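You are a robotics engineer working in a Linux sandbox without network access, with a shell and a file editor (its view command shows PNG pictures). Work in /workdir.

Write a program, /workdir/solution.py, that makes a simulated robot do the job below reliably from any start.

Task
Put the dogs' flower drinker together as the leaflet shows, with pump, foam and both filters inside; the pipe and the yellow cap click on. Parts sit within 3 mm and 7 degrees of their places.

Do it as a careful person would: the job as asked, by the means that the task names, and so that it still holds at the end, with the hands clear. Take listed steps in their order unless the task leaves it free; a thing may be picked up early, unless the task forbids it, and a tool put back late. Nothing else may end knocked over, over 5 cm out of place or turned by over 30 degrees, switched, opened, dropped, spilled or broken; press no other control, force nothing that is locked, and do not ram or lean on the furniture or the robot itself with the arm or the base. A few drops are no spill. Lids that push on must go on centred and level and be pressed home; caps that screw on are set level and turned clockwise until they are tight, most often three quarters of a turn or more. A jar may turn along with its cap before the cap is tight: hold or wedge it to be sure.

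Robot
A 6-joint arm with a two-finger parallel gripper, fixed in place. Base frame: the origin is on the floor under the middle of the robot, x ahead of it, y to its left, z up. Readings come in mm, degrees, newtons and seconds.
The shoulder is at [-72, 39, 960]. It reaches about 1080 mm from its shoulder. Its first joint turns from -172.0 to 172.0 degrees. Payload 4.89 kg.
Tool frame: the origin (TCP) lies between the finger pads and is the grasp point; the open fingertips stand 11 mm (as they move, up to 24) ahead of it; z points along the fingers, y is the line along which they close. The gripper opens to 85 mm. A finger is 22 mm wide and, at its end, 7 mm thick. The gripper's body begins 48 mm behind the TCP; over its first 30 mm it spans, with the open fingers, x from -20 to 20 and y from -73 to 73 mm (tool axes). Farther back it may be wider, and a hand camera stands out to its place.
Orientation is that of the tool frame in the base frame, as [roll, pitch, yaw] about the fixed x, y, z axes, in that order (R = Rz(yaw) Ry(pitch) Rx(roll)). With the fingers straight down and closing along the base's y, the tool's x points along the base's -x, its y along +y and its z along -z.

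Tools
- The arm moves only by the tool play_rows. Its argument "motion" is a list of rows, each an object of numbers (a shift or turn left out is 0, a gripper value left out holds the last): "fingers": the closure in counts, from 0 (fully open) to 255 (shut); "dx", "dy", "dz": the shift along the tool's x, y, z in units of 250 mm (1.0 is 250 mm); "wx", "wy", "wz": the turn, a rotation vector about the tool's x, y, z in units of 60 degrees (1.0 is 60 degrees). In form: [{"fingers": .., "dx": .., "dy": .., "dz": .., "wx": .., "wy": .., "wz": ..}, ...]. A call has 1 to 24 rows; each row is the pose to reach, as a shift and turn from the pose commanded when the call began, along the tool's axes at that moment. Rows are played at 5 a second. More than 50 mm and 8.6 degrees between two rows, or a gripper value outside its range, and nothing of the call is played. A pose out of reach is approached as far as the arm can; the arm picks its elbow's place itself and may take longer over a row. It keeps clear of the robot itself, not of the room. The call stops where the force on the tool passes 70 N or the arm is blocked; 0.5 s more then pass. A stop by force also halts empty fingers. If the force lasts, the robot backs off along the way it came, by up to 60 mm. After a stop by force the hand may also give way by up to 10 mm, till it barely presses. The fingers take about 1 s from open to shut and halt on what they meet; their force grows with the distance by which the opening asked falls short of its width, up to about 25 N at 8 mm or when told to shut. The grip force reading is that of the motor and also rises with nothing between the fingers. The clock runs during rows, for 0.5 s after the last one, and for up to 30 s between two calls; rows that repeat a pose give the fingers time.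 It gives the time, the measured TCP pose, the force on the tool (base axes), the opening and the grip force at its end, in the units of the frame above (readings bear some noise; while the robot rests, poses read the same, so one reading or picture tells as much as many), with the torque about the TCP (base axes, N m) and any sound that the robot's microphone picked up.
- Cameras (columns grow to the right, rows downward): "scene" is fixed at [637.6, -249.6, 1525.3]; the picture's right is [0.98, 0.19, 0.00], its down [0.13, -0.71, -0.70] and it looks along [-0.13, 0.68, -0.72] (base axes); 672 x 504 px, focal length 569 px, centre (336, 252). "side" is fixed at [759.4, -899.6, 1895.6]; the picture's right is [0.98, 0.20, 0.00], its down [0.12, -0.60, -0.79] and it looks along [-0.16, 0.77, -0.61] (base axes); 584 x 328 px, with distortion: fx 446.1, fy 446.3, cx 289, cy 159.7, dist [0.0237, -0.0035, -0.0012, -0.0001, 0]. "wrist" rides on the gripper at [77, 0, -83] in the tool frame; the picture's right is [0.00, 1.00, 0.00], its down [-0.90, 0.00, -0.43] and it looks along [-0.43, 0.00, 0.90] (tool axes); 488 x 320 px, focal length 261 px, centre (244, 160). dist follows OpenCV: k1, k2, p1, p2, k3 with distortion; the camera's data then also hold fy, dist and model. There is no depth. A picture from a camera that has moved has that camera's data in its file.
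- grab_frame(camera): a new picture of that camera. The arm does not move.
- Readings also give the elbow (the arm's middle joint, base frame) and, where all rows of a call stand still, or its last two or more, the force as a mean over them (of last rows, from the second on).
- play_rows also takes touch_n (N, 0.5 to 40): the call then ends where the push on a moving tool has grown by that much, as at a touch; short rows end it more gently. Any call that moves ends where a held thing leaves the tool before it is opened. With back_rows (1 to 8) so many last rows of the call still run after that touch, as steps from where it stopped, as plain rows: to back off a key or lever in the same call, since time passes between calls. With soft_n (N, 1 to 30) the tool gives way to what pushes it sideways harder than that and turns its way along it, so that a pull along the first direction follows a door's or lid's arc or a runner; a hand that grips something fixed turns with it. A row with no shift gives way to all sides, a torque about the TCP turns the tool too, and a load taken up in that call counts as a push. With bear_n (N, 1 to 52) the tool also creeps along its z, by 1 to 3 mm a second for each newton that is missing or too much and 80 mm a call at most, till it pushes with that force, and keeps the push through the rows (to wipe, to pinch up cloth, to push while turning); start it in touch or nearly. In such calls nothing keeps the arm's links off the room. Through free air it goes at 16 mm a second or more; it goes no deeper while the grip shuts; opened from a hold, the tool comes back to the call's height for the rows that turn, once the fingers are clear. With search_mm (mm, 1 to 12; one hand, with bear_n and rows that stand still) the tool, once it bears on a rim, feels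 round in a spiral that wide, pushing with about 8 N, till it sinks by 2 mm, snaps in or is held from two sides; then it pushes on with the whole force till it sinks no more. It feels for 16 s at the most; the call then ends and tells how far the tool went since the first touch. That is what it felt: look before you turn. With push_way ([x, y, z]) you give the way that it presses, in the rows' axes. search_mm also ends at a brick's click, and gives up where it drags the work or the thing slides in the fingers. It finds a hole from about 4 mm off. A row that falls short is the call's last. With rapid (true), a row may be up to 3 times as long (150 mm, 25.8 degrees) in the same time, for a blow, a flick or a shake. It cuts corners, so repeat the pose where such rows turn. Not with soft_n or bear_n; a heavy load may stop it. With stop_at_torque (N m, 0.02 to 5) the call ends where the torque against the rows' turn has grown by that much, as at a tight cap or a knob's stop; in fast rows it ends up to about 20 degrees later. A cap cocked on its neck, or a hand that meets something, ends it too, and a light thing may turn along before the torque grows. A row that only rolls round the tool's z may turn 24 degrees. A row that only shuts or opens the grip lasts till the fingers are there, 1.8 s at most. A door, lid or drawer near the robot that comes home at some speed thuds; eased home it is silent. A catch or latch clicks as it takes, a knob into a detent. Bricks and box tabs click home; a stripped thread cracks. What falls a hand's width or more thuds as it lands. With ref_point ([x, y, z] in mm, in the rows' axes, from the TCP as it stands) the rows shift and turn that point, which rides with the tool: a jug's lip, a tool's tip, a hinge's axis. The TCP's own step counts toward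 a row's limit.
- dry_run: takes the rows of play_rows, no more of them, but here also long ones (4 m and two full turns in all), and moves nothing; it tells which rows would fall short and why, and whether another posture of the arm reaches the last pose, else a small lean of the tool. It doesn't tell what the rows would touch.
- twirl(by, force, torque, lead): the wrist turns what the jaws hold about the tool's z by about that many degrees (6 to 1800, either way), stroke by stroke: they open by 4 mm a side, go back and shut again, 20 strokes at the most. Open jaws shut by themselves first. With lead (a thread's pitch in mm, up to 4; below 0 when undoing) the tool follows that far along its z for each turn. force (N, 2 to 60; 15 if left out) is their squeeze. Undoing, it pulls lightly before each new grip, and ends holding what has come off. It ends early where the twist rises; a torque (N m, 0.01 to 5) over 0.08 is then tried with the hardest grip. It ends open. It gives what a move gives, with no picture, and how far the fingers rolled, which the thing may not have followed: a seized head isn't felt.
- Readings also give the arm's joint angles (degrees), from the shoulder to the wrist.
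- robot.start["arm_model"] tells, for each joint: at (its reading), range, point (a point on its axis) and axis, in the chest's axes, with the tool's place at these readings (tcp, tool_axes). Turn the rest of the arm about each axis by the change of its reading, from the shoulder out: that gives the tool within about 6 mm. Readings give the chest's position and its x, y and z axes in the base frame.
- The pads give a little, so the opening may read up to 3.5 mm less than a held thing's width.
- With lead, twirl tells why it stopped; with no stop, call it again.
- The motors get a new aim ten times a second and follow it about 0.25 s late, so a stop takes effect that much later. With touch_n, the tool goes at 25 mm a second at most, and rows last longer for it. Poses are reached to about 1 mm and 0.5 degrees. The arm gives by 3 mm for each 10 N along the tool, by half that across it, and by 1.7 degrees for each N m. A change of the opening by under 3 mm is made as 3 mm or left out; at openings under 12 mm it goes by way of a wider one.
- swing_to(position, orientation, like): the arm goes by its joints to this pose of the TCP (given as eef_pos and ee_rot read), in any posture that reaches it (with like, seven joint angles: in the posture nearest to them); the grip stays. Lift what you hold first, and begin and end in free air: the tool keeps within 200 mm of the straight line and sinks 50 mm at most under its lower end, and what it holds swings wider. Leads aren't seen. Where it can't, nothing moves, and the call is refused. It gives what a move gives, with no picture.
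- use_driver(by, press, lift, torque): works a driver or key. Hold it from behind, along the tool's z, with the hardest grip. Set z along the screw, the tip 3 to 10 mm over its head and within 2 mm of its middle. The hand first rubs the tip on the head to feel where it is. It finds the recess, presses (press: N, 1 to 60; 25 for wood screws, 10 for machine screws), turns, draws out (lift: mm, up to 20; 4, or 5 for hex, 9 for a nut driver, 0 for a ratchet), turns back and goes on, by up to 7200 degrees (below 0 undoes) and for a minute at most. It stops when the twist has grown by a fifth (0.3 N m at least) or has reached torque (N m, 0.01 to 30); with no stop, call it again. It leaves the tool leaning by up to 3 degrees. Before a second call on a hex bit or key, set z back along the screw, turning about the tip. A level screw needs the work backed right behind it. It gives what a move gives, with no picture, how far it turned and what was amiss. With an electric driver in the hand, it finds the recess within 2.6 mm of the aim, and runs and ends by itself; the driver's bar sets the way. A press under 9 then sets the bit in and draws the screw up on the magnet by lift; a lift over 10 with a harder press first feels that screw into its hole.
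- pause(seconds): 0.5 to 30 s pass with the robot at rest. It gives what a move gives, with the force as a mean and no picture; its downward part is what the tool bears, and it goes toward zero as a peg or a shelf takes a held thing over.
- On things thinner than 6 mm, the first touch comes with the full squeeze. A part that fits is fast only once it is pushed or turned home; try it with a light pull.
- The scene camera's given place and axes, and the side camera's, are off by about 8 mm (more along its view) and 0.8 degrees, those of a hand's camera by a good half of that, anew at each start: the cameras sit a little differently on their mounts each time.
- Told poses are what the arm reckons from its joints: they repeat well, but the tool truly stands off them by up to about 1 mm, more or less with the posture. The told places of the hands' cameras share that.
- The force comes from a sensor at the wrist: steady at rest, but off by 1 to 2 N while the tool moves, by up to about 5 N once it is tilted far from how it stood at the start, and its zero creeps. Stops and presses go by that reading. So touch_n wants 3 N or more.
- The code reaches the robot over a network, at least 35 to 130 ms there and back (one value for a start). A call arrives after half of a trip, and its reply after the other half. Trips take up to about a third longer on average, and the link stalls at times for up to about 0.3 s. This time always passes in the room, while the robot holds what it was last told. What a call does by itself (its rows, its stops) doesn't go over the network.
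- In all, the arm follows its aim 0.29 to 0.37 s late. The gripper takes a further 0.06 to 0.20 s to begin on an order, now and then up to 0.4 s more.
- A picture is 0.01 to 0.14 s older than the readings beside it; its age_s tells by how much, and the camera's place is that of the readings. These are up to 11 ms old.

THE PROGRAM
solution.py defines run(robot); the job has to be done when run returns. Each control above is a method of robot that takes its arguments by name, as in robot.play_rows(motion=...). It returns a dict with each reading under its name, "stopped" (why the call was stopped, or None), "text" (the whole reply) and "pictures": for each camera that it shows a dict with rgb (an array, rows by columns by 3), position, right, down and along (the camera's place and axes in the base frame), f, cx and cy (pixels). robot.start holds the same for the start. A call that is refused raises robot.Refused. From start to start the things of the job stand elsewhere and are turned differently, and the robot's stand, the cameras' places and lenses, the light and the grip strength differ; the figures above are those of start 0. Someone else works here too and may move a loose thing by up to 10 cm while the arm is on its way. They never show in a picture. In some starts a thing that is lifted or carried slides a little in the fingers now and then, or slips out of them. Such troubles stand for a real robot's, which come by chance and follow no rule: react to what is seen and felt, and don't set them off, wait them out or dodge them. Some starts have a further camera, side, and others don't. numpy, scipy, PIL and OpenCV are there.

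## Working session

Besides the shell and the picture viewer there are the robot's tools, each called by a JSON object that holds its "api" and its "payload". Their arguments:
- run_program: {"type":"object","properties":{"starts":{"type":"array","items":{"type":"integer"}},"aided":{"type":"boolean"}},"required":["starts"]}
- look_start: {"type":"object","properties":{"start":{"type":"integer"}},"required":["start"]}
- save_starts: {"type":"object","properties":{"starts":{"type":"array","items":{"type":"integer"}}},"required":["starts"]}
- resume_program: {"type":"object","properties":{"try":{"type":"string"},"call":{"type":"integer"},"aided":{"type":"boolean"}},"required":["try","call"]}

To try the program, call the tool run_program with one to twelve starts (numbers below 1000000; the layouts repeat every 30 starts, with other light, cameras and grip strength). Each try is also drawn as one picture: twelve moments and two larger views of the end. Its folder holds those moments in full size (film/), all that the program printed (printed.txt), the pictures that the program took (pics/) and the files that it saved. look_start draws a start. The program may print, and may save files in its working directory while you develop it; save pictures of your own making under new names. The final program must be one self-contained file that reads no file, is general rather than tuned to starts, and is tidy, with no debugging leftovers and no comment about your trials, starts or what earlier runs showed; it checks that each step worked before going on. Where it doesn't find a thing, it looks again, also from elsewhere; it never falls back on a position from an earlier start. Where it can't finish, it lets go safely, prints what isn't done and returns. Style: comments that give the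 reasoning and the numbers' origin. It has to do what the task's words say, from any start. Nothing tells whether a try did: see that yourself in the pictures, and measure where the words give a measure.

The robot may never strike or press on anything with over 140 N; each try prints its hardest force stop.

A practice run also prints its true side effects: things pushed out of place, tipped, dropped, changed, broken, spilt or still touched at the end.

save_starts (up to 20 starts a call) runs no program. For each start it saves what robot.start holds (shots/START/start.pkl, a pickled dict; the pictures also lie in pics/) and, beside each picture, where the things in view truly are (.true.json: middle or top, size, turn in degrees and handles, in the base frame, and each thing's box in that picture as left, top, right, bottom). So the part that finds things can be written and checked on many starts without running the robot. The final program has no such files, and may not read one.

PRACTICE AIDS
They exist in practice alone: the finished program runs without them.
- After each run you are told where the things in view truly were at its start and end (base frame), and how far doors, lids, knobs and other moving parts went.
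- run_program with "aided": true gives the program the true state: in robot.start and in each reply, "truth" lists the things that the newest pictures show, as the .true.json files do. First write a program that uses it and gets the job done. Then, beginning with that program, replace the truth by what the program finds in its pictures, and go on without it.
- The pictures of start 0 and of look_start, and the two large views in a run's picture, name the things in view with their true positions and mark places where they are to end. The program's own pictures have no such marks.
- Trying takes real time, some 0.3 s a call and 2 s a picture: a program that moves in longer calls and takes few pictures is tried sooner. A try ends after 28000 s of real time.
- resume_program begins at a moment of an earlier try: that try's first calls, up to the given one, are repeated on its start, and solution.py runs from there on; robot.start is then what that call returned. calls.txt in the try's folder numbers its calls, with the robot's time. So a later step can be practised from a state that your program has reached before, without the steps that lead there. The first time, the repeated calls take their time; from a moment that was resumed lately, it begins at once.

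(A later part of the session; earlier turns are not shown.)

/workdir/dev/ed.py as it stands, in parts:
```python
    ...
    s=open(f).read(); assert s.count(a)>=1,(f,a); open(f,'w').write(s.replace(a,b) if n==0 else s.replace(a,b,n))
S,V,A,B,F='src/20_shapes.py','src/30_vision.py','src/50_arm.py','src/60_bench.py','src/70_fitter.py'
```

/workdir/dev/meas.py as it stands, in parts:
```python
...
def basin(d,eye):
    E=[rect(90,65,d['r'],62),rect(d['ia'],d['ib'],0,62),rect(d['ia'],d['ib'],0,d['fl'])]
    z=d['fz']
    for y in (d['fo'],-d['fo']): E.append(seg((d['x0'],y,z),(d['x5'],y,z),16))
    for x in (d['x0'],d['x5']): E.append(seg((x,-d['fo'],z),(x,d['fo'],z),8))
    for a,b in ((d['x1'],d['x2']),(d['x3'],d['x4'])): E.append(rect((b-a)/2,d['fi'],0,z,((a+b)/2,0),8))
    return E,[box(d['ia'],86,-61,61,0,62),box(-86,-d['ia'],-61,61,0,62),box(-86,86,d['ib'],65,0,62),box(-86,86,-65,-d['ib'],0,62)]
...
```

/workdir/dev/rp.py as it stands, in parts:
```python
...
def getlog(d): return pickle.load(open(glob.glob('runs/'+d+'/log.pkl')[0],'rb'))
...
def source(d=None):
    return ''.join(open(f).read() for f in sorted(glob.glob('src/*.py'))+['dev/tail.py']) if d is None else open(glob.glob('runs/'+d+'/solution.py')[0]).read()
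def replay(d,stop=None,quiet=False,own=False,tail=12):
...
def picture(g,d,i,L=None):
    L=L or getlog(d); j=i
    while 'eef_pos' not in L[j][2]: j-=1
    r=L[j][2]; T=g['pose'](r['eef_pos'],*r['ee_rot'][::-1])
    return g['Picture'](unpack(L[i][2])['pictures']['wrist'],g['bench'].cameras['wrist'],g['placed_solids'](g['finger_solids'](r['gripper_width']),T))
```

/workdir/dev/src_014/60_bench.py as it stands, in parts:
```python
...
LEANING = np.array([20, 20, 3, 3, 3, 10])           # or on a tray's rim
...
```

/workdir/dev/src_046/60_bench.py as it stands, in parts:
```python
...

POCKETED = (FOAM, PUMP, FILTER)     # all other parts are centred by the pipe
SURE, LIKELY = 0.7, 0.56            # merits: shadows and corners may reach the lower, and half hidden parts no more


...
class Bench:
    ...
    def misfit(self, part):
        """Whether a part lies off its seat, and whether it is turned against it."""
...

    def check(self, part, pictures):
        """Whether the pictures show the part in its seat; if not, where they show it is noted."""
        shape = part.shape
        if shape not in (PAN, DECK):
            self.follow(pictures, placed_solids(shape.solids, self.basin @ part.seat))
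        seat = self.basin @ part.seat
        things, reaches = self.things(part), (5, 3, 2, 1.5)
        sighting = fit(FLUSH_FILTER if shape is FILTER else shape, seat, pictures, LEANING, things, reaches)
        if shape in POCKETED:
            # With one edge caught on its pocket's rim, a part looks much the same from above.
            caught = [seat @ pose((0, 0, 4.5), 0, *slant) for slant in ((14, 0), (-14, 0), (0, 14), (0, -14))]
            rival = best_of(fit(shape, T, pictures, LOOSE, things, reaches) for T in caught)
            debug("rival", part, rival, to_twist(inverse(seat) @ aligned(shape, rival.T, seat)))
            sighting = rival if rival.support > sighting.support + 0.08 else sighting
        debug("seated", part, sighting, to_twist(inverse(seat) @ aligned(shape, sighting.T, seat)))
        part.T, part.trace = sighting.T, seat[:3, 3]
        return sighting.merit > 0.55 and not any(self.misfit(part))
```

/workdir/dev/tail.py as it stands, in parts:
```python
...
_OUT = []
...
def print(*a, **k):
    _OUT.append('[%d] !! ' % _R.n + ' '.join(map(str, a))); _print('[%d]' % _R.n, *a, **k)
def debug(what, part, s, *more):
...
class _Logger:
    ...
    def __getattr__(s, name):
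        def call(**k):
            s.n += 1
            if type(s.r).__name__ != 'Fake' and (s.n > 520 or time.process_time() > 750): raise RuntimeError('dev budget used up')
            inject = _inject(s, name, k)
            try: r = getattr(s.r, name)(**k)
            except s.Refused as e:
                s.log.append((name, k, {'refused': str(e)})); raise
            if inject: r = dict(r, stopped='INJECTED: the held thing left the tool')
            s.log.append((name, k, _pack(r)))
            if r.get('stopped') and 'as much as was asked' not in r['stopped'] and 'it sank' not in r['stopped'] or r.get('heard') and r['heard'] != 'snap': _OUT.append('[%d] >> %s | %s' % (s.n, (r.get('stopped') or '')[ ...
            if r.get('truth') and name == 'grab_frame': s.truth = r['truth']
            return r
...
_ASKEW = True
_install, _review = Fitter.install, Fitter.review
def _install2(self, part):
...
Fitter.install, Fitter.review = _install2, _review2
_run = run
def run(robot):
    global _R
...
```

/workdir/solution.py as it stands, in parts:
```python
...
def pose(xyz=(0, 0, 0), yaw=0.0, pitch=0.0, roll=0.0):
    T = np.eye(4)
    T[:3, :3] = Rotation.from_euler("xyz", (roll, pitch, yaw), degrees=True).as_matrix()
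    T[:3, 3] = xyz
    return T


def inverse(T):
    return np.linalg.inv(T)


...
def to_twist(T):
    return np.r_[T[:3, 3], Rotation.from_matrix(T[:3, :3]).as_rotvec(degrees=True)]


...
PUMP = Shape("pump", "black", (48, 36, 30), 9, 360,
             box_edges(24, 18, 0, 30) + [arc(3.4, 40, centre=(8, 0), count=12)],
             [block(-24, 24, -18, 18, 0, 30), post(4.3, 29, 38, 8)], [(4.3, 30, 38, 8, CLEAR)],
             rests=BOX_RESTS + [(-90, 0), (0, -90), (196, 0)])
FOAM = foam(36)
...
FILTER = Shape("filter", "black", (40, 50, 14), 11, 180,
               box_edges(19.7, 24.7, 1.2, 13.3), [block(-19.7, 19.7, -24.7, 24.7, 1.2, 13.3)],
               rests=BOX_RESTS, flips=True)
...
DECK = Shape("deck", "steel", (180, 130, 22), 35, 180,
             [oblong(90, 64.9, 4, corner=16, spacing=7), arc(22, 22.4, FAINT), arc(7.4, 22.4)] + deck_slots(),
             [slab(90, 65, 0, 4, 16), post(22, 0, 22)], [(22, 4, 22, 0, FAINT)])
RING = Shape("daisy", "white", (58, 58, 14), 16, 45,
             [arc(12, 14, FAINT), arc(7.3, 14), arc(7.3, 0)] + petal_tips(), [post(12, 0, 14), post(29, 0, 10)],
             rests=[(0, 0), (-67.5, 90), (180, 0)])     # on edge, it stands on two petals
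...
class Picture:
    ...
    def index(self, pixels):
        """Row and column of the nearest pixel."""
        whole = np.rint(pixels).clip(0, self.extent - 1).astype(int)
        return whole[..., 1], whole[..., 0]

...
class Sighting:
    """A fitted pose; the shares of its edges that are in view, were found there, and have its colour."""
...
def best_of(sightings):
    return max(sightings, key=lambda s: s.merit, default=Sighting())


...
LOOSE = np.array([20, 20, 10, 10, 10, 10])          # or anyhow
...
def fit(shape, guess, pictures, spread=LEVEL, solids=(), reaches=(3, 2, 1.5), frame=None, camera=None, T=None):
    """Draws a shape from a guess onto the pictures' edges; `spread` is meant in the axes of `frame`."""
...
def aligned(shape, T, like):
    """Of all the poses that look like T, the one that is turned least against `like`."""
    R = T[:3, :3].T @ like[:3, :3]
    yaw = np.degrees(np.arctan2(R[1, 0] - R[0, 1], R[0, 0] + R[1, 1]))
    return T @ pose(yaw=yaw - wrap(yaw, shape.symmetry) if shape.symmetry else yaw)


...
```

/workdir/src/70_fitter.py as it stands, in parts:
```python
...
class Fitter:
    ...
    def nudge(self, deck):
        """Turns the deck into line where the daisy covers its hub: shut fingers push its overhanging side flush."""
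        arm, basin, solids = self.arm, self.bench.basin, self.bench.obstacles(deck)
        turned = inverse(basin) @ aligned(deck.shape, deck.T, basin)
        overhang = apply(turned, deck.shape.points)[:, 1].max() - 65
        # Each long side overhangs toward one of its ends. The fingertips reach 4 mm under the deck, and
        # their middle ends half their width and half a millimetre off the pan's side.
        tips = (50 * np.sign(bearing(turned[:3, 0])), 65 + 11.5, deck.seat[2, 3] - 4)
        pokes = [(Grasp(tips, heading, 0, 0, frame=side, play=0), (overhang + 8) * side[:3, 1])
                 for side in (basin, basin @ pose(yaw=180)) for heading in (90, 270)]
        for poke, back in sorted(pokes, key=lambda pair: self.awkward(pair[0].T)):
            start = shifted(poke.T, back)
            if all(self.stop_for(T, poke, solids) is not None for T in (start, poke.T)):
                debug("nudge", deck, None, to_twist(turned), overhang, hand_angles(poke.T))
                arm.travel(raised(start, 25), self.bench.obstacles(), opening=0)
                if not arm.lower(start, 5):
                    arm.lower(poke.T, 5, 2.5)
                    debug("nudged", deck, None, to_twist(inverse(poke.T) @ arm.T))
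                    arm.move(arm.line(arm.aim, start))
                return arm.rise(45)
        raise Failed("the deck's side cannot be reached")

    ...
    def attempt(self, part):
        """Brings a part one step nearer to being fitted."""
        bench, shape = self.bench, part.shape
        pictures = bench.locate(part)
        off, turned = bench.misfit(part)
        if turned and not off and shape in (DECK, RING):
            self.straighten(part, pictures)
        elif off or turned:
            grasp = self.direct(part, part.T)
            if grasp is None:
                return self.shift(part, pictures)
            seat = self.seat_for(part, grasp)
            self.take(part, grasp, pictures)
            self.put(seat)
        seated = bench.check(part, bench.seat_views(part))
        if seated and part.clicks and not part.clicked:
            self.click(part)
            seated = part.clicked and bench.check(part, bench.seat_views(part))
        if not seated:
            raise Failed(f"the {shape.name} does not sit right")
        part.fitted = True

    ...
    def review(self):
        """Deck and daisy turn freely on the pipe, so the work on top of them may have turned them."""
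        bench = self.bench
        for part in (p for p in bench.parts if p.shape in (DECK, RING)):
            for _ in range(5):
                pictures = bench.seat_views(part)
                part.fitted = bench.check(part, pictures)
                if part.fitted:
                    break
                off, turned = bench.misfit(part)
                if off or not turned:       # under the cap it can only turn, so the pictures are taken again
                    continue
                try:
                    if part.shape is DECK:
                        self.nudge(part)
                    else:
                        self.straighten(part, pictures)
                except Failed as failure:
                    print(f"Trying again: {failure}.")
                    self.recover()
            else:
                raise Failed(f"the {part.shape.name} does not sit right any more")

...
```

{"api": "run_program", "payload": {"starts": [4044,4038,4040,4042,4045,4047,4048,4035], "aided": true}}

```text
start 4044: the program ran to its end; ended at 537 s after 334 calls; force stops 0; side effects: none; picture: runs/048_start4044/film.png
truly, at the start (base frame, mm): drinker basin middle [734.0, 502.0, 771.0], turned -108.0 degrees; drinker pump middle [345.0, 625.0, 764.0], turned 13.0 degrees; filter foam middle [460.0, 562.0, 759.0], turned -43.0 degrees; filter pan middle [515.0, 693.0, 760.0], turned -41.0 degrees; charcoal filter middle [777.0, 261.0, 751.0], turned 37.0 degrees; charcoal filter middle [878.0, 253.0, 751.0], turned 40.0 degrees; drinking deck middle [982.0, 291.0, 755.0], turned -50.0 degrees; daisy ring middle [816.0, 191.0, 751.0], turned -173.0 degrees; riser pipe middle [504.0, 493.0, 753.0], turned -121.0 degrees; spout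 cap middle [863.0, 122.0, 752.0], turned 64.0 degrees
truly, at the end (base frame, mm): drinker basin middle [734.0, 502.0, 771.0], turned -108.0 degrees; drinker pump middle [736.0, 511.0, 768.0], turned -108.0 degrees; filter foam middle [752.0, 557.0, 763.0], turned -108.0 degrees; filter pan middle [733.0, 503.0, 810.0], turned -108.0 degrees; charcoal filter middle [718.0, 455.0, 806.0], turned 72.0 degrees; charcoal filter middle [750.0, 551.0, 806.0], turned 72.0 degrees; drinking deck middle [733.0, 504.0, 825.0], turned -108.0 degrees; daisy ring middle [816.0, 191.0, 751.0], turned -173.0 degrees; riser pipe middle [733.0, 503.0, 818.0], turned -116.0 degrees; spout cap middle [863.0, 122.0, 752.0], turned 64.0 degrees; drinker leaflet middle [924.0, 657.0, 873.0], turned -45.0 degrees; drinker parts tray middle [476.0, 648.0, 748.0], turned -41.0 degrees; drinker parts tray middle [925.0, 243.0, 746.0], turned -50.0 degrees
[169] Trying again: the deck does not sit right.
[184] Trying again: the deck does not sit right.
[199] Trying again: the deck does not sit right.
[214] Trying again: the deck does not sit right.
[229] Trying again: the deck does not sit right.
[244] Trying again: the deck does not sit right.
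[259] Trying again: the deck does not sit right.
[274] Trying again: the deck does not sit right.
[289] Trying again: the deck does not sit right.
[304] Trying again: the deck does not sit right.
[319] Trying again: the deck does not sit right.
[334] Trying again: the deck does not sit right.
[334] Giving up: the deck could not be fitted. Not fitted: deck, daisy, cap.
[334] cpu 53 calls 334

start 4038: the program ran to its end; ended at 460 s after 236 calls; force stops 0; side effects: none; picture: runs/048_start4038/film.png
truly, at the start (base frame, mm): drinker basin middle [729.0, 406.0, 771.0], turned 65.0 degrees; drinker pump middle [328.0, 550.0, 764.0], turned 129.0 degrees; filter foam middle [426.0, 506.0, 759.0], turned -41.0 degrees; filter pan middle [512.0, 629.0, 760.0], turned -41.0 degrees; charcoal filter middle [758.0, 182.0, 751.0], turned -43.0 degrees; charcoal filter middle [840.0, 190.0, 751.0], turned 40.0 degrees; drinking deck middle [947.0, 245.0, 755.0], turned -43.0 degrees; daisy ring middle [920.0, 106.0, 751.0], turned -43.0 degrees; riser pipe middle [421.0, 586.0, 753.0], turned -31.0 degrees; spout cap middle [778.0, 242.0, 752.0], turned -65.0 degrees; drinker parts tray middle [473.0, 584.0, 748.0], turned -41.0 degrees
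truly, at the end (base frame, mm): drinker basin middle [729.0, 406.0, 771.0], turned 65.0 degrees; drinker pump middle [726.0, 399.0, 768.0], turned 65.0 degrees; filter foam middle [705.0, 354.0, 763.0], turned -114.0 degrees; filter pan middle [729.0, 407.0, 810.0], turned -115.0 degrees; charcoal filter middle [750.0, 452.0, 806.0], turned 66.0 degrees; charcoal filter middle [708.0, 361.0, 806.0], turned 65.0 degrees; drinking deck middle [730.0, 407.0, 825.0], turned -102.0 degrees; daisy ring middle [729.0, 407.0, 843.0], turned -22.0 degrees; riser pipe middle [729.0, 407.0, 818.0], turned -117.0 degrees; spout cap middle [729.0, 407.0, 859.0], turned 11.0 degrees; drinker leaflet middle [832.0, 655.0, 873.0], turned -46.0 degrees; drinker parts tray middle [896.0, 190.0, 746.0], turned -43.0 degrees; drinker parts tray middle [473.0, 584.0, 748.0], turned -41.0 degrees
[71] Trying again: the pipe cannot be set in as it lies in the fingers.
[236] Giving up: the deck does not sit right any more. Not fitted: deck.
[236] cpu 51 calls 236

start 4040: the program ran to its end; ended at 428 s after 214 calls; force stops 0; side effects: none; picture: runs/048_start4040/film.png
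truly, at the start (base frame, mm): drinker basin middle [642.0, 358.0, 771.0], turned -175.0 degrees; drinker pump middle [281.0, 489.0, 764.0], turned -43.0 degrees; filter foam middle [349.0, 426.0, 759.0], turned -43.0 degrees; filter pan middle [417.0, 537.0, 760.0], turned 146.0 degrees; charcoal filter middle [774.0, 125.0, 751.0], turned -141.0 degrees; charcoal filter middle [693.0, 114.0, 751.0], turned -60.0 degrees; drinking deck middle [896.0, 158.0, 755.0], turned -53.0 degrees; daisy ring middle [844.0, 26.0, 751.0], turned -53.0 degrees; riser pipe middle [377.0, 381.0, 753.0], turned 13.0 degrees; spout cap middle [734.0, 73.0, 752.0], turned -132.0 degrees; drinker parts tray middle [399.0, 502.0, 748.0], turned -43.0 degrees
truly, at the end (base frame, mm): drinker basin middle [642.0, 358.0, 771.0], turned -175.0 degrees; drinker pump middle [650.0, 359.0, 768.0], turned -175.0 degrees; filter foam middle [699.0, 363.0, 763.0], turned -174.0 degrees; filter pan middle [642.0, 358.0, 810.0], turned -175.0 degrees; charcoal filter middle [691.0, 362.0, 806.0], turned -174.0 degrees; charcoal filter middle [592.0, 353.0, 806.0], turned 5.0 degrees; drinking deck middle [641.0, 357.0, 825.0], turned 9.0 degrees; daisy ring middle [641.0, 357.0, 843.0], turned -40.0 degrees; riser pipe middle [642.0, 358.0, 818.0], turned -167.0 degrees; spout cap middle [642.0, 358.0, 859.0], turned -101.0 degrees; drinker leaflet middle [830.0, 540.0, 873.0], turned -48.0 degrees; drinker parts tray middle [399.0, 502.0, 748.0], turned -43.0 degrees; drinker parts tray middle [835.0, 113.0, 746.0], turned -53.0 degrees
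[214] The drinker is put together.
[214] cpu 54 calls 214

start 4042: the program ran to its end; ended at 411 s after 225 calls; force stops 0; side effects: none; picture: runs/048_start4042/film.png
truly, at the start (base frame, mm): drinker basin middle [710.0, 500.0, 771.0], turned 140.0 degrees; drinker pump middle [356.0, 642.0, 764.0], turned 165.0 degrees; filter foam middle [429.0, 551.0, 759.0], turned -166.0 degrees; filter pan middle [527.0, 697.0, 760.0], turned -45.0 degrees; charcoal filter middle [786.0, 256.0, 751.0], turned -58.0 degrees; charcoal filter middle [845.0, 290.0, 751.0], turned 56.0 degrees; drinking deck middle [985.0, 267.0, 755.0], turned -58.0 degrees; daisy ring middle [866.0, 211.0, 751.0], turned 34.0 degrees; riser pipe middle [645.0, 636.0, 753.0], turned 40.0 degrees; spout cap middle [867.0, 139.0, 752.0], turned 4.0 degrees
truly, at the end (base frame, mm): drinker basin middle [710.0, 500.0, 771.0], turned 140.0 degrees; drinker pump middle [716.0, 494.0, 768.0], turned 140.0 degrees; filter foam middle [754.0, 463.0, 763.0], turned 140.0 degrees; filter pan middle [710.0, 499.0, 810.0], turned -40.0 degrees; charcoal filter middle [672.0, 530.0, 806.0], turned -40.0 degrees; charcoal filter middle [749.0, 467.0, 806.0], turned -40.0 degrees; drinking deck middle [710.0, 498.0, 825.0], turned -33.0 degrees; daisy ring middle [710.0, 498.0, 843.0], turned 49.0 degrees; riser pipe middle [710.0, 499.0, 818.0], turned 97.0 degrees; spout cap middle [710.0, 499.0, 859.0], turned 21.0 degrees; drinker leaflet middle [828.0, 725.0, 873.0], turned -48.0 degrees; drinker parts tray middle [484.0, 654.0, 748.0], turned -45.0 degrees; drinker parts tray middle [921.0, 228.0, 746.0], turned -58.0 degrees
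[225] Giving up: the deck does not sit right any more. Not fitted: deck.
[225] cpu 53 calls 225

start 4045: the program ran to its end; ended at 455 s after 226 calls; force stops 0; side effects: none; picture: runs/048_start4045/film.png
truly, at the start (base frame, mm): drinker basin middle [649.0, 509.0, 771.0], turned -41.0 degrees; drinker pump middle [404.0, 549.0, 764.0], turned -75.0 degrees; filter foam middle [334.0, 628.0, 759.0], turned 77.0 degrees; filter pan middle [421.0, 780.0, 760.0], turned 41.0 degrees; charcoal filter middle [847.0, 202.0, 751.0], turned -23.0 degrees; charcoal filter middle [740.0, 210.0, 751.0], turned -122.0 degrees; drinking deck middle [897.0, 329.0, 755.0], turned -50.0 degrees; daisy ring middle [794.0, 266.0, 751.0], turned 33.0 degrees; riser pipe middle [450.0, 583.0, 756.0], turned 132.0 degrees; spout cap middle [784.0, 396.0, 752.0], turned -21.0 degrees; drinker parts tray middle [430.0, 703.0, 748.0], turned -47.0 degrees
truly, at the end (base frame, mm): drinker basin middle [649.0, 509.0, 771.0], turned -41.0 degrees; drinker pump middle [643.0, 514.0, 768.0], turned -41.0 degrees; filter foam middle [606.0, 546.0, 763.0], turned -41.0 degrees; filter pan middle [649.0, 509.0, 810.0], turned -41.0 degrees; charcoal filter middle [611.0, 542.0, 806.0], turned -41.0 degrees; charcoal filter middle [687.0, 475.0, 806.0], turned 139.0 degrees; drinking deck middle [650.0, 509.0, 825.0], turned -38.0 degrees; daisy ring middle [650.0, 509.0, 843.0], turned 51.0 degrees; riser pipe middle [649.0, 509.0, 818.0], turned -145.0 degrees; spout cap middle [649.0, 509.0, 859.0], turned 9.0 degrees; drinker leaflet middle [834.0, 753.0, 873.0], turned -50.0 degrees; drinker parts tray middle [430.0, 703.0, 748.0], turned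 -47.0 degrees; drinker parts tray middle [840.0, 281.0, 746.0], turned -50.0 degrees
[27] Trying again: the fingers got no good hold of the foam.
[226] The drinker is put together.
[226] cpu 69 calls 226

start 4047: the program ran to its end; ended at 422 s after 221 calls; force stops 0; side effects: none; picture: runs/048_start4047/film.png
truly, at the start (base frame, mm): drinker basin middle [559.0, 257.0, 771.0], turned -115.0 degrees; drinker pump middle [265.0, 470.0, 764.0], turned 54.0 degrees; filter foam middle [338.0, 429.0, 759.0], turned -129.0 degrees; filter pan middle [387.0, 539.0, 760.0], turned -40.0 degrees; charcoal filter middle [683.0, 129.0, 751.0], turned 19.0 degrees; charcoal filter middle [687.0, 41.0, 751.0], turned -49.0 degrees; drinking deck middle [833.0, 140.0, 755.0], turned -49.0 degrees; daisy ring middle [793.0, 4.0, 751.0], turned -49.0 degrees; riser pipe middle [388.0, 374.0, 753.0], turned 51.0 degrees; spout cap middle [748.0, 73.0, 752.0], turned 126.0 degrees; drinker parts tray middle [777.0, 90.0, 746.0], turned -49.0 degrees
truly, at the end (base frame, mm): drinker basin middle [501.0, 261.0, 771.0], turned -113.0 degrees; drinker pump middle [504.0, 268.0, 768.0], turned -113.0 degrees; filter foam middle [523.0, 314.0, 763.0], turned -113.0 degrees; filter pan middle [500.0, 261.0, 810.0], turned -113.0 degrees; charcoal filter middle [480.0, 214.0, 806.0], turned 66.0 degrees; charcoal filter middle [519.0, 307.0, 806.0], turned 67.0 degrees; drinking deck middle [500.0, 261.0, 825.0], turned -118.0 degrees; daisy ring middle [501.0, 261.0, 843.0], turned -24.0 degrees; riser pipe middle [501.0, 261.0, 818.0], turned 173.0 degrees; spout cap middle [501.0, 261.0, 859.0], turned 161.0 degrees; drinker parts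 tray middle [349.0, 493.0, 748.0], turned -40.0 degrees; drinker parts tray middle [777.0, 90.0, 746.0], turned -49.0 degrees; drinker leaflet middle [798.0, 504.0, 873.0], turned -54.0 degrees
[5] Looking again: the basin is not where it was.
[221] Giving up: the deck does not sit right any more. Not fitted: deck.
[221] cpu 76 calls 221

start 4048: the program ran to its end; ended at 385 s after 212 calls; force stops 0; side effects: none; picture: runs/048_start4048/film.png
truly, at the start (base frame, mm): drinker basin middle [746.0, 381.0, 771.0], turned 38.0 degrees; drinker pump middle [364.0, 565.0, 764.0], turned 31.0 degrees; filter foam middle [450.0, 530.0, 759.0], turned -54.0 degrees; filter pan middle [513.0, 626.0, 760.0], turned -45.0 degrees; charcoal filter middle [749.0, 186.0, 751.0], turned -46.0 degrees; charcoal filter middle [816.0, 158.0, 751.0], turned 115.0 degrees; drinking deck middle [941.0, 239.0, 755.0], turned -46.0 degrees; daisy ring middle [907.0, 102.0, 751.0], turned -46.0 degrees; riser pipe middle [624.0, 508.0, 749.0], turned -135.0 degrees; spout cap middle [805.0, 281.0, 752.0], turned 42.0 degrees
truly, at the end (base frame, mm): drinker basin middle [746.0, 381.0, 771.0], turned 38.0 degrees; drinker pump middle [741.0, 376.0, 768.0], turned 38.0 degrees; filter foam middle [701.0, 345.0, 763.0], turned -142.0 degrees; filter pan middle [747.0, 380.0, 810.0], turned -142.0 degrees; charcoal filter middle [786.0, 411.0, 806.0], turned 39.0 degrees; charcoal filter middle [708.0, 350.0, 806.0], turned -141.0 degrees; drinking deck middle [748.0, 380.0, 825.0], turned 33.0 degrees; daisy ring middle [747.0, 380.0, 843.0], turned -52.0 degrees; riser pipe middle [747.0, 380.0, 818.0], turned -155.0 degrees; spout cap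 middle [747.0, 380.0, 859.0], turned 136.0 degrees; drinker leaflet middle [946.0, 566.0, 873.0], turned -46.0 degrees; drinker parts tray middle [887.0, 187.0, 746.0], turned -46.0 degrees; drinker parts tray middle [470.0, 583.0, 748.0], turned -45.0 degrees
[212] Giving up: the deck does not sit right any more. Not fitted: deck.
[212] cpu 54 calls 212

start 4035: the program ran to its end; ended at 398 s after 217 calls; force stops 0; side effects: none; picture: runs/048_start4035/film.png
truly, at the start (base frame, mm): drinker basin middle [619.0, 526.0, 771.0], turned -75.0 degrees; drinker pump middle [251.0, 688.0, 764.0], turned -45.0 degrees; filter foam middle [293.0, 641.0, 759.0], turned -24.0 degrees; filter pan middle [421.0, 682.0, 760.0], turned 142.0 degrees; charcoal filter middle [665.0, 324.0, 751.0], turned -69.0 degrees; charcoal filter middle [736.0, 296.0, 751.0], turned -20.0 degrees; drinking deck middle [842.0, 364.0, 755.0], turned -46.0 degrees; daisy ring middle [807.0, 227.0, 751.0], turned -46.0 degrees; riser pipe middle [336.0, 600.0, 753.0], turned 10.0 degrees; spout cap middle [732.0, 196.0, 752.0], turned 123.0 degrees; drinker parts tray middle [788.0, 313.0, 746.0], turned -46.0 degrees
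truly, at the end (base frame, mm): drinker basin middle [619.0, 525.0, 771.0], turned -75.0 degrees; drinker pump middle [618.0, 532.0, 768.0], turned -75.0 degrees; filter foam middle [604.0, 580.0, 763.0], turned -75.0 degrees; filter pan middle [619.0, 524.0, 810.0], turned 105.0 degrees; charcoal filter middle [606.0, 572.0, 806.0], turned -75.0 degrees; charcoal filter middle [632.0, 476.0, 806.0], turned 105.0 degrees; drinking deck middle [620.0, 524.0, 825.0], turned -95.0 degrees; daisy ring middle [619.0, 525.0, 843.0], turned -32.0 degrees; riser pipe middle [620.0, 524.0, 818.0], turned -157.0 degrees; spout cap middle [620.0, 524.0, 859.0], turned 148.0 degrees; drinker leaflet middle [789.0, 728.0, 873.0], turned -43.0 degrees; drinker parts tray middle [788.0, 313.0, 746.0], turned -46.0 degrees; drinker parts tray middle [370.0, 696.0, 748.0], turned -45.0 degrees
[217] Giving up: the deck does not sit right any more. Not fitted: deck.
[217] cpu 48 calls 217
```

```bash
cd /workdir && for s in 4044 4038 4040 4042 4045 4047 4048 4035; do echo == $s; grep ASKEW runs/048_start$s/debug.txt; sed -n '/REVIEW/,$p' runs/048_start$s/debug.txt | cut -c1-170; done; grep -E "deck" runs/048_start4044/debug.txt | sed -n 1,22p | cut -c1-170
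```

```text
== 4044
======== ASKEW 8
== 4038
======== ASKEW 14
======== REVIEW
[220] seated deck m0.35 s0.35 c1.43 v0.83 at [728.4 407.6 822.8] err [-1.6  0.6 -2.2] tilt 0/3 [ 0.8  0.2 -1.1 -1.2  2.3  1.1]
[224] seated deck m0.35 s0.35 c1.43 v0.82 at [728.4 406.9 822.5] err [-1.6 -0.1 -2.5] tilt 0/1 [ 0.4  0.1 -1.3 -0.1  1.2  0.9]
[228] seated deck m0.36 s0.36 c1.43 v0.82 at [728.3 406.8 822.5] err [-1.7 -0.2 -2.5] tilt 0/1 [ 0.3  0.1 -1.4 -0.1  1.   1. ]
[232] seated deck m0.34 s0.34 c1.43 v0.82 at [728.4 406.2 822.4] err [-1.6 -0.8 -2.6] tilt 0/1 [-0.1 -0.1 -1.5  0.5  0.3  0.9]
[236] seated deck m0.35 s0.35 c1.43 v0.82 at [728.4 406.3 822.5] err [-1.6 -0.7 -2.5] tilt 0/1 [ 0.  -0.  -1.4  0.4  0.5  1. ]
[236] !! Giving up: the deck does not sit right any more. Not fitted: deck.
[236] !! cpu 51 calls 236
== 4040
======== ASKEW 5
======== REVIEW
[202] seated deck m0.99 s0.99 c1.43 v0.83 at [640.5 359.2 824.6] err [-0.5  0.2 -0.4] tilt 0/0 [-0.1 -0.1 -0.2 -0.3 -0.3  4.8]
[202] nudge deck [-0.1 -0.1 73.8 -0.3 -0.3  4.8] 5.60792496098955 [95.4  0.   0. ]
[205] nudged deck [-0.4  0.1 -0.1 -0.2 -0.   0.2]
[210] seated deck m0.77 s0.77 c1.43 v0.82 at [641.  357.3 824.4] err [-0.   0.3 -0.6] tilt 0/1 [-0.3  1.8 -0.4 -0.2 -1.1  2.9]
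[214] follow deck m0.99 s0.99 c1.43 v0.83 at [640.  357.4 824.6] err [-1.   0.4 -0.4] tilt 0/0 [ 0.4  1.6 -0.2 -0.  -0.   3.1]
[214] seated daisy m0.80 s0.88 c1.18 v0.69 at [640.2 357.4 842.6] err [-0.8  0.4 -0.4] tilt 0/1 [-0.2  0.1 -0.2  0.7  0.7  0.2]
[214] !! The drinker is put together.
[214] !! cpu 54 calls 214
== 4042
======== ASKEW 8
======== REVIEW
[209] seated deck m0.25 s0.29 c1.43 v0.63 at [715.2 495.7 822.8] err [ 5.2 -2.3 -2.2] tilt 0/6 [-3.5 -0.3 -1.1  3.3 -5.  -0.3]
[213] seated deck m0.21 s0.29 c1.43 v0.55 at [714.8 496.  821.9] err [ 4.8 -2.  -3.1] tilt 0/5 [-2.9 -0.9 -2.  -0.  -5.  -0.5]
[217] seated deck m0.22 s0.29 c1.43 v0.55 at [714.9 495.9 822. ] err [ 4.9 -2.1 -3. ] tilt 0/5 [-3.1 -0.9 -1.9  0.  -5.  -0.5]
[221] seated deck m0.24 s0.31 c1.43 v0.59 at [715.  495.5 822.5] err [ 5.  -2.5 -2.5] tilt 0/5 [-3.4 -0.7 -1.4  0.1 -5.3 -0.4]
[225] seated deck m0.28 s0.31 c1.43 v0.67 at [715.5 495.1 823.6] err [ 5.5 -2.9 -1.4] tilt 0/6 [-4.  -0.4 -0.3  1.8 -5.3 -0.2]
[225] !! Giving up: the deck does not sit right any more. Not fitted: deck.
[225] !! cpu 53 calls 225
== 4045
======== ASKEW 5
======== REVIEW
[214] seated deck m0.99 s0.99 c1.43 v0.84 at [650.  507.9 825. ] err [ 2.   0.9 -0. ] tilt 0/1 [ 0.1 -0.  -0.1  0.   0.6  4.5]
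[214] nudge deck [ 0.1 -0.  73.9  0.   0.6  4.5] 5.234848097997954 [49. -0.  0.]
[217] nudged deck [ 1.  -0.4  0.8 -0.   0.   0.2]
[222] seated deck m0.99 s0.99 c1.43 v0.79 at [651.9 509.  825. ] err [1.9 0.  0. ] tilt 0/1 [ 0.8  2.1 -0.   0.2  0.7  2.4]
[226] follow deck m1.00 s1.00 c1.43 v0.81 at [651.5 509.3 825. ] err [ 1.5  0.3 -0. ] tilt 0/0 [ 0.4  2.  -0.1  0.   0.1  2.3]
[226] seated daisy m0.82 s0.89 c1.15 v0.69 at [651.  509.2 843. ] err [ 1.   0.2 -0. ] tilt 0/0 [-0.3 -0.3 -0.1  0.4  0.   1.8]
[226] !! The drinker is put together.
[226] !! cpu 69 calls 226
== 4047
======== ASKEW -5
======== REVIEW
[205] seated deck m0.47 s0.47 c1.43 v0.83 at [498.1 257.5 824.6] err [-1.9 -3.5 -0.4] tilt 0/3 [ 1.8 -0.2  0.6  1.8  2.6 -1.6]
[209] seated deck m0.49 s0.49 c1.43 v0.82 at [497.5 256.4 824.1] err [-2.5 -4.6 -0.9] tilt 0/4 [ 2.8 -0.2  0.2  2.4  3.5 -1.7]
[213] seated deck m0.46 s0.46 c1.43 v0.81 at [497.3 256.2 823.8] err [-2.7 -4.8 -1.2] tilt 0/5 [ 3.  -0.2 -0.1  2.6  3.8 -1.7]
[217] seated deck m0.47 s0.47 c1.43 v0.82 at [497.3 256.3 824. ] err [-2.7 -4.7 -1. ] tilt 0/4 [ 2.9 -0.3  0.   2.4  3.8 -1.7]
[221] seated deck m0.48 s0.48 c1.43 v0.82 at [497.4 256.4 824.1] err [-2.6 -4.6 -0.9] tilt 0/4 [ 2.8 -0.3  0.1  2.3  3.7 -1.6]
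[221] !! Giving up: the deck does not sit right any more. Not fitted: deck.
[221] !! cpu 76 calls 221
== 4048
======== ASKEW -5
======== REVIEW
[196] seated deck m0.53 s0.53 c1.43 v0.84 at [748.3 379.3 825.2] err [ 0.3 -0.7  0.2] tilt 0/2 [ 0.   0.1  0.8  1.9  0.4 -1.6]
[200] seated deck m0.54 s0.54 c1.43 v0.83 at [748.3 379.3 824.9] err [ 0.3 -0.7 -0.1] tilt 0/2 [ 0.1  0.2  0.6  2.1  0.  -1.6]
[204] seated deck m0.55 s0.55 c1.43 v0.83 at [748.3 379.4 825.2] err [ 0.3 -0.6  0.2] tilt 0/2 [ 0.2  0.2  0.8  1.9  0.2 -1.7]
[208] seated deck m0.57 s0.57 c1.43 v0.83 at [748.6 379.6 825.3] err [ 0.6 -0.4  0.3] tilt 0/2 [ 0.4  0.2  0.9  2.1  0.4 -1.7]
[212] seated deck m0.51 s0.51 c1.43 v0.83 at [748.8 379.7 825.5] err [ 0.8 -0.3  0.5] tilt 0/3 [ 0.6  0.2  1.2  2.5  0.8 -1.7]
[212] !! Giving up: the deck does not sit right any more. Not fitted: deck.
[212] !! cpu 54 calls 212
== 4035
======== ASKEW -20
======== REVIEW
[201] seated deck m0.29 s0.29 c1.43 v0.84 at [618.7 523.3 820.9] err [-1.3 -0.7 -4.1] tilt 0/0 [-0.3 -0.2 -3.3 -0.1 -0.3 -0. ]
[205] seated deck m0.29 s0.29 c1.43 v0.80 at [618.8 522.2 821.6] err [-1.2 -1.8 -3.4] tilt 0/1 [ 0.6 -0.2 -2.6  1.   0.8 -0.4]
[209] seated deck m0.27 s0.27 c1.43 v0.80 at [618.7 521.9 821.7] err [-1.3 -2.1 -3.3] tilt 0/2 [ 0.8 -0.3 -2.4  1.4  1.2 -0.4]
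[213] seated deck m0.29 s0.29 c1.43 v0.80 at [618.8 522.1 821.5] err [-1.2 -1.9 -3.5] tilt 0/1 [ 0.7 -0.2 -2.6  1.1  1.  -0.4]
[217] seated deck m0.28 s0.28 c1.43 v0.80 at [618.9 522.  821.6] err [-1.1 -2.  -3.4] tilt 0/1 [ 0.7 -0.2 -2.6  1.1  1.  -0.4]
[217] !! Giving up: the deck does not sit right any more. Not fitted: deck.
[217] !! cpu 48 calls 217
[17] survey deck m0.98 s0.98 c1.42 v1.00 at [980.4 292.5 753.9] err [-1.6  1.5 -1.1] tilt 0/0
[149] close deck m0.98 s0.98 c1.41 v1.00 at [979.6 291.4 755.8] err [-2.4  0.4  0.8] tilt 0/0
[151] settle deck m0.98 s0.98 c1.39 v0.93 at [979.8 291.7 754.7] err [-2.2  0.7 -0.3] tilt 0/0 free 0.97 [ 0.  -0.   0.8 -0.  -0.1 -0. ] True
[154] grip deck 44.0 [10.4 20.  -0. ] [-0.5 -0.2  0.8] 20
[158] held slid deck m0.98 s0.99 c1.43 v0.75 at [730.2 503.5 885.4] err [-2.8  0.5  0.4] tilt 1/1 [ 3.1 -0.6  2.1  1.9 -1.   7.3] firm 0.23
[160] down deck [ -6.5   0.3 -17.6   0.1  -0.1   0. ] 0.3  True
[162] down deck [ -1.8   1.2 -12.1   0.1  -0.3   0. ] -1.5  True
[164] down deck [ 2.3 -2.5  0.9 -0.8 -0.8 -1.1] 0.3  True
[169] seated deck m0.38 s0.38 c1.38 v0.92 at [734.2 500.5 825.1] err [ 2.2 -0.5  0.1] tilt 0/1 [ 1.6  2.2  0.3 -0.6  0.3 -0.6]
[169] !! Trying again: the deck does not sit right.
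[172] close deck m0.99 s0.99 c1.34 v0.96 at [729.7 501.2 824.2] err [-2.3  0.2 -0.8] tilt 0/0
[174] settle deck m0.97 s0.97 c1.32 v0.91 at [729.4 501.1 824.4] err [-2.6  0.1 -0.6] tilt 0/0 free 0.98 [-0.   0.  13.7  0.2  0.2 -0. ] False
[177] grip deck 44.0 [44.1  0.3 -0.1] [ 1.   0.3 -0.3] 0
[184] seated deck m0.33 s0.33 c1.32 v0.94 at [730.  501.8 825.1] err [-2.  -0.2  0.1] tilt 0/2 [ 1.  -1.6  0.3  2.2  0.6  1.2]
[184] !! Trying again: the deck does not sit right.
[187] close deck m0.98 s0.98 c1.36 v0.95 at [729.6 501.7 824.2] err [-2.4 -0.3 -0.8] tilt 0/0
[189] settle deck m0.99 s0.99 c1.33 v0.91 at [729.7 501.8 824.5] err [-2.3 -0.2 -0.5] tilt 0/0 free 0.98 [-0.   0.  13.7  0.2  0.2  0. ] False
[192] grip deck 44.0 [41.5  0.3 -0.1] [ 0.4 -0.3 -0.2] 0
[199] seated deck m0.31 s0.31 c1.33 v0.94 at [730.5 502.7 824.3] err [-1.5 -0.3 -0.7] tilt 0/2 [ 0.1 -1.3 -0.4  2.1 -0.1  1. ]
[199] !! Trying again: the deck does not sit right.
[202] close deck m0.98 s0.98 c1.34 v0.95 at [729.9 502.7 824.4] err [-2.1 -0.3 -0.6] tilt 0/0
[204] settle deck m1.00 s1.00 c1.33 v0.90 at [730.2 502.7 824.5] err [-1.8 -0.3 -0.5] tilt 0/0 free 0.98 [-0.   0.  13.7  0.2  0.2  0. ] False
```

```bash
cd /workdir && sed -n 143,232p src/30_vision.py; sed -n 300,305p src/30_vision.py
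```

```text
class Sighting:
    """A fitted pose; the shares of its edges that are in view, were found there, and have its colour."""

    def __init__(self, T=None, share=0.0, support=0.0, colour=0.0):
        self.T, self.share, self.support, self.colour = T, share, support, colour
        self.merit = support * min(1.0, colour) * min(1.0, share / 0.75)


def best_of(sightings):
    return max(sightings, key=lambda s: s.merit, default=Sighting())


# How far a thing may be from a guess of its pose: shifts (mm) and turns (degrees) about x, y, z.
LEVEL = np.array([20, 20, 0.02, 0.01, 0.01, 10])    # on a floor whose height is known
GRAZED = np.array([20, 20, 1, 0.15, 0.15, 10])      # there, in a view so flat that the arm's own 1 mm shows
ROUGH = np.array([20, 20, 3, 1, 1, 10])             # on the table or in a tray
LEANING = np.array([20, 20, 3, 3, 3, 10])           # or on a tray's rim
LOOSE = np.array([20, 20, 10, 10, 10, 10])          # or anyhow
MOUNT = np.array([6, 6, 6, 0.6, 0.6, 0.6])          # the task's figures for a camera's mount


def match(picture, shape, T, solids, reach):
    """Pairs edge points of the shape with the picture's edges near them."""
    rows, pixels, normals, share = picture.edges_of(shape, T, solids)
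    if len(rows) < 6:
        return None
    inward = picture.inward(shape, T, pixels, normals)
    offset, slope = picture.nearest_edges(pixels, normals, rows[:, 7], reach, shape.colour, inward)
    return dict(picture=picture, points=rows[:, :3], targets=pixels + offset[:, None] * normals, normals=normals,
                weights=np.sqrt(rows[:, 6]) * ((slope - 2.5) / 12).clip(0, 1), trust=rows[:, 6], share=share,
                found=(abs(offset) < 0.8) & (slope > 4),
                coloured=picture.shows(shape.colour, pixels + inward))


def adjust(matches, T, guess, spread, frame, scale, camera=None):
    """Robust Gauss-Newton steps for the pose (and the camera's mount) that puts the points on their edges."""
    back = inverse(frame)
    for _ in range(4):
        offsets = [to_twist(back @ T @ inverse(guess) @ frame)] + ([to_twist(camera.correction)] if camera else [])
        firmness = 1 / (np.r_[spread, MOUNT] if camera else spread) ** 2
        H, pull = np.diag(firmness), firmness * np.concatenate(offsets)
        for m in matches:
            picture, normals, place = m["picture"], m["normals"], m["picture"].place
            points = apply(T, m["points"])
            q = apply(inverse(place), points)
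            miss = ((picture.project(points) - m["targets"]) * normals).sum(1)
            g = np.c_[normals, -(normals * q[:, :2]).sum(1) / q[:, 2]] * picture.f / q[:, 2:]
            h = g @ place[:3, :3].T @ frame[:3, :3]
            J = np.c_[h, np.radians(np.cross(apply(back, points), h))]
            if camera:
                J = np.c_[J, -g, -np.radians(np.cross(q, g))]
            w = m["weights"] / (1 + (miss / scale) ** 2)
            H, pull = H + (J.T * w) @ J, pull + (J.T * w) @ miss
        step = -np.linalg.solve(H, pull)
        T = frame @ from_twist(step[:6]) @ back @ T
        if camera:
            camera.correction = camera.correction @ from_twist(step[6:])
    return T


def fit(shape, guess, pictures, spread=LEVEL, solids=(), reaches=(3, 2, 1.5), frame=None, camera=None, T=None):
    """Draws a shape from a guess onto the pictures' edges; `spread` is meant in the axes of `frame`."""
    frame = pose(apply(guess, shape.middle)) if frame is None else frame
    T = guess if T is None else T
    for reach in (*reaches, None):
        matches = [m for m in (match(p, shape, T, solids, reach or 1.5) for p in pictures) if m]
        if not matches:
            return Sighting(T)
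        if reach:
            T = adjust(matches, T, guess, spread, frame, reach / 3, camera)
    trust, found, colour = (np.concatenate([m[key] for m in matches]) for key in ("trust", "found", "coloured"))
    return Sighting(T, max(m["share"] for m in matches), trust @ found / trust.sum(), colour.mean() / shape.tint)


def track(shape, place, pictures, solids):
    """Fits a thing that stands on the table, and may have been pushed by some 15 mm and 10 degrees."""
    def near(T):
        return fit(shape, place, pictures, GRAZED, solids, (4, 3, 2, 1.5), T=T)

    best = near(place)
    if best.support < 0.85 and best.share > 0.3:
        pushes = itertools.product((0, -7, 7, -14, 14), (0, -7, 7, -14, 14), (0, -4, 4, -8, 8))
        pushed = max((near(place @ pose((x, y, 0), yaw)) for x, y, yaw in pushes), key=lambda s: s.support)
        best = pushed if pushed.support > best.support + 0.08 else best
    return best


def coloured(picture, shape, middles):


def detect(picture, shape, rest, radius, solids=(), spread=LEVEL, swing=180, count=6):
    """All sightings of a shape within `radius` of the pose `rest`."""
    return [fit(shape, T, [picture], spread, solids, (4, 2.5, 1.5))
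            for T in candidates(picture, shape, rest, radius, solids, swing, count)]
```

```bash
cd /workdir && python3 - <<'EOF'
p='src/60_bench.py'; s=open(p).read()
old=s[s.index("        if shape in POCKETED:\n            # With one edge"):s.index('        debug("seated"')]
new='''        rival = Sighting(seat)
        if shape in POCKETED:
            # With one edge caught on its pocket's rim, a part looks much the same from above.
            caught = [seat @ pose((0, 0, 4.5), 0, *slant) for slant in ((14, 0), (-14, 0), (0, 14), (0, -14))]
            rival = best_of(fit(shape, T, pictures, LOOSE, things, reaches) for T in caught)
        elif shape in TURNING:
            # One fit bridges only some 3 degrees of the deck's turn.
            turns = [seat @ pose(yaw=yaw) for yaw in range(-20, 21, 4)]
            rival = best_of(fit(shape, T, pictures, LEANING, things, reaches) for T in turns)
        debug("rival", part, rival, to_twist(inverse(seat) @ aligned(shape, rival.T, seat)))
        sighting = rival if rival.support > sighting.support + 0.08 else sighting
'''
s=s.replace(old,new)
s=s.replace('''POCKETED = (FOAM, PUMP, FILTER)     # all other parts are centred by the pipe
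''','''POCKETED = (FOAM, PUMP, FILTER)     # all other parts are centred by the pipe
TURNING = (DECK, RING)              # these are not round, and nothing keeps them from turning on the pipe
''')
open(p,'w').write(s)
p='src/70_fitter.py'; s=open(p).read()
s=s.replace("tips = (50 * np.sign","tips = (60 * np.sign")
s=s.replace("if turned and not off and shape in (DECK, RING):","if turned and not off and shape in TURNING:")
s=s.replace("for part in (p for p in bench.parts if p.shape in (DECK, RING)):","for part in (p for p in bench.parts if p.shape in TURNING):")
open(p,'w').write(s)
t=open('dev/tail.py').read()
old=t[t.index("_install, _review ="):t.index("_run = run\n")]
new='''_install, _review, _check = Fitter.install, Fitter.review, Bench.check
def _install2(self, part):
    if _ASKEW and part.shape is DECK:
        d = (5, -6, 8, -10, 12, -8, -5, 7)[int(self.bench.basin[0, 3] + self.bench.basin[1, 3]) % 8]
        part.seat = pose((0, 0, 74), d); _OUT.append('======== ASKEW %d' % d)
        Bench.check = lambda s, p, pics: True
    _install(self, part)
    if part.shape is DECK: part.seat = pose((0, 0, 74)); Bench.check = _check
def _review2(self):
    _OUT.append('======== REVIEW'); _review(self)
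Fitter.install, Fitter.review = _install2, _review2
'''
open('dev/tail.py','w').write(t.replace(old,new))
EOF
sh dev/build.sh; diff dev/src_046/60_bench.py src/60_bench.py; cat > /tmp/t.py <<'EOF'
import sys; sys.path.insert(0,'dev')
from rp import *
import rp
# old harness logs: replay with their own source, then judge their last pictures with the new check
for d in ('048_start4038','048_start4042','048_start4047','048_start4048','048_start4035'):
    new=open('src/60_bench.py').read(); body=new[new.index('    def check(self, part'):]
    src=open('runs/'+d+'/solution.py').read() if glob.glob('runs/'+d+'/solution.py') else None
    if src is None: print('no source'); break
    g=replay(d,quiet=True,own=True)
    b=g['bench']; deck=b.parts[7]; L=getlog(d)
    idx=[i for i,l in enumerate(L) if l[0]=='grab_frame'][-2:]
    pics=[picture(g,d,i,L) for i in idx]
    G=g['Bench'].check.__globals__; G['TURNING']=(G['DECK'],G['RING']); G['debug']=lambda w,p,s,*m:print(d,w,round(s.merit,2),*m)
    import textwrap; exec(textwrap.dedent(body),G); print(G['check'](b,deck,pics),b.misfit(deck))
EOF
ls runs/048_start4038
```

```text
7a8
> TURNING = (DECK, RING)              # these are not round, and nothing keeps them from turning on the pipe
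437a439
>         rival = Sighting(seat)
442,443c444,449
<             debug("rival", part, rival, to_twist(inverse(seat) @ aligned(shape, rival.T, seat)))
<             sighting = rival if rival.support > sighting.support + 0.08 else sighting
---
>         elif shape in TURNING:
>             # One fit bridges only some 3 degrees of the deck's turn.
>             turns = [seat @ pose(yaw=yaw) for yaw in range(-20, 21, 4)]
>             rival = best_of(fit(shape, T, pictures, LEANING, things, reaches) for T in turns)
>         debug("rival", part, rival, to_twist(inverse(seat) @ aligned(shape, rival.T, seat)))
>         sighting = rival if rival.support > sighting.support + 0.08 else sighting
calls.txt
debug.txt
film
film.png
log.pkl
pics
printed.txt
solution.py
```

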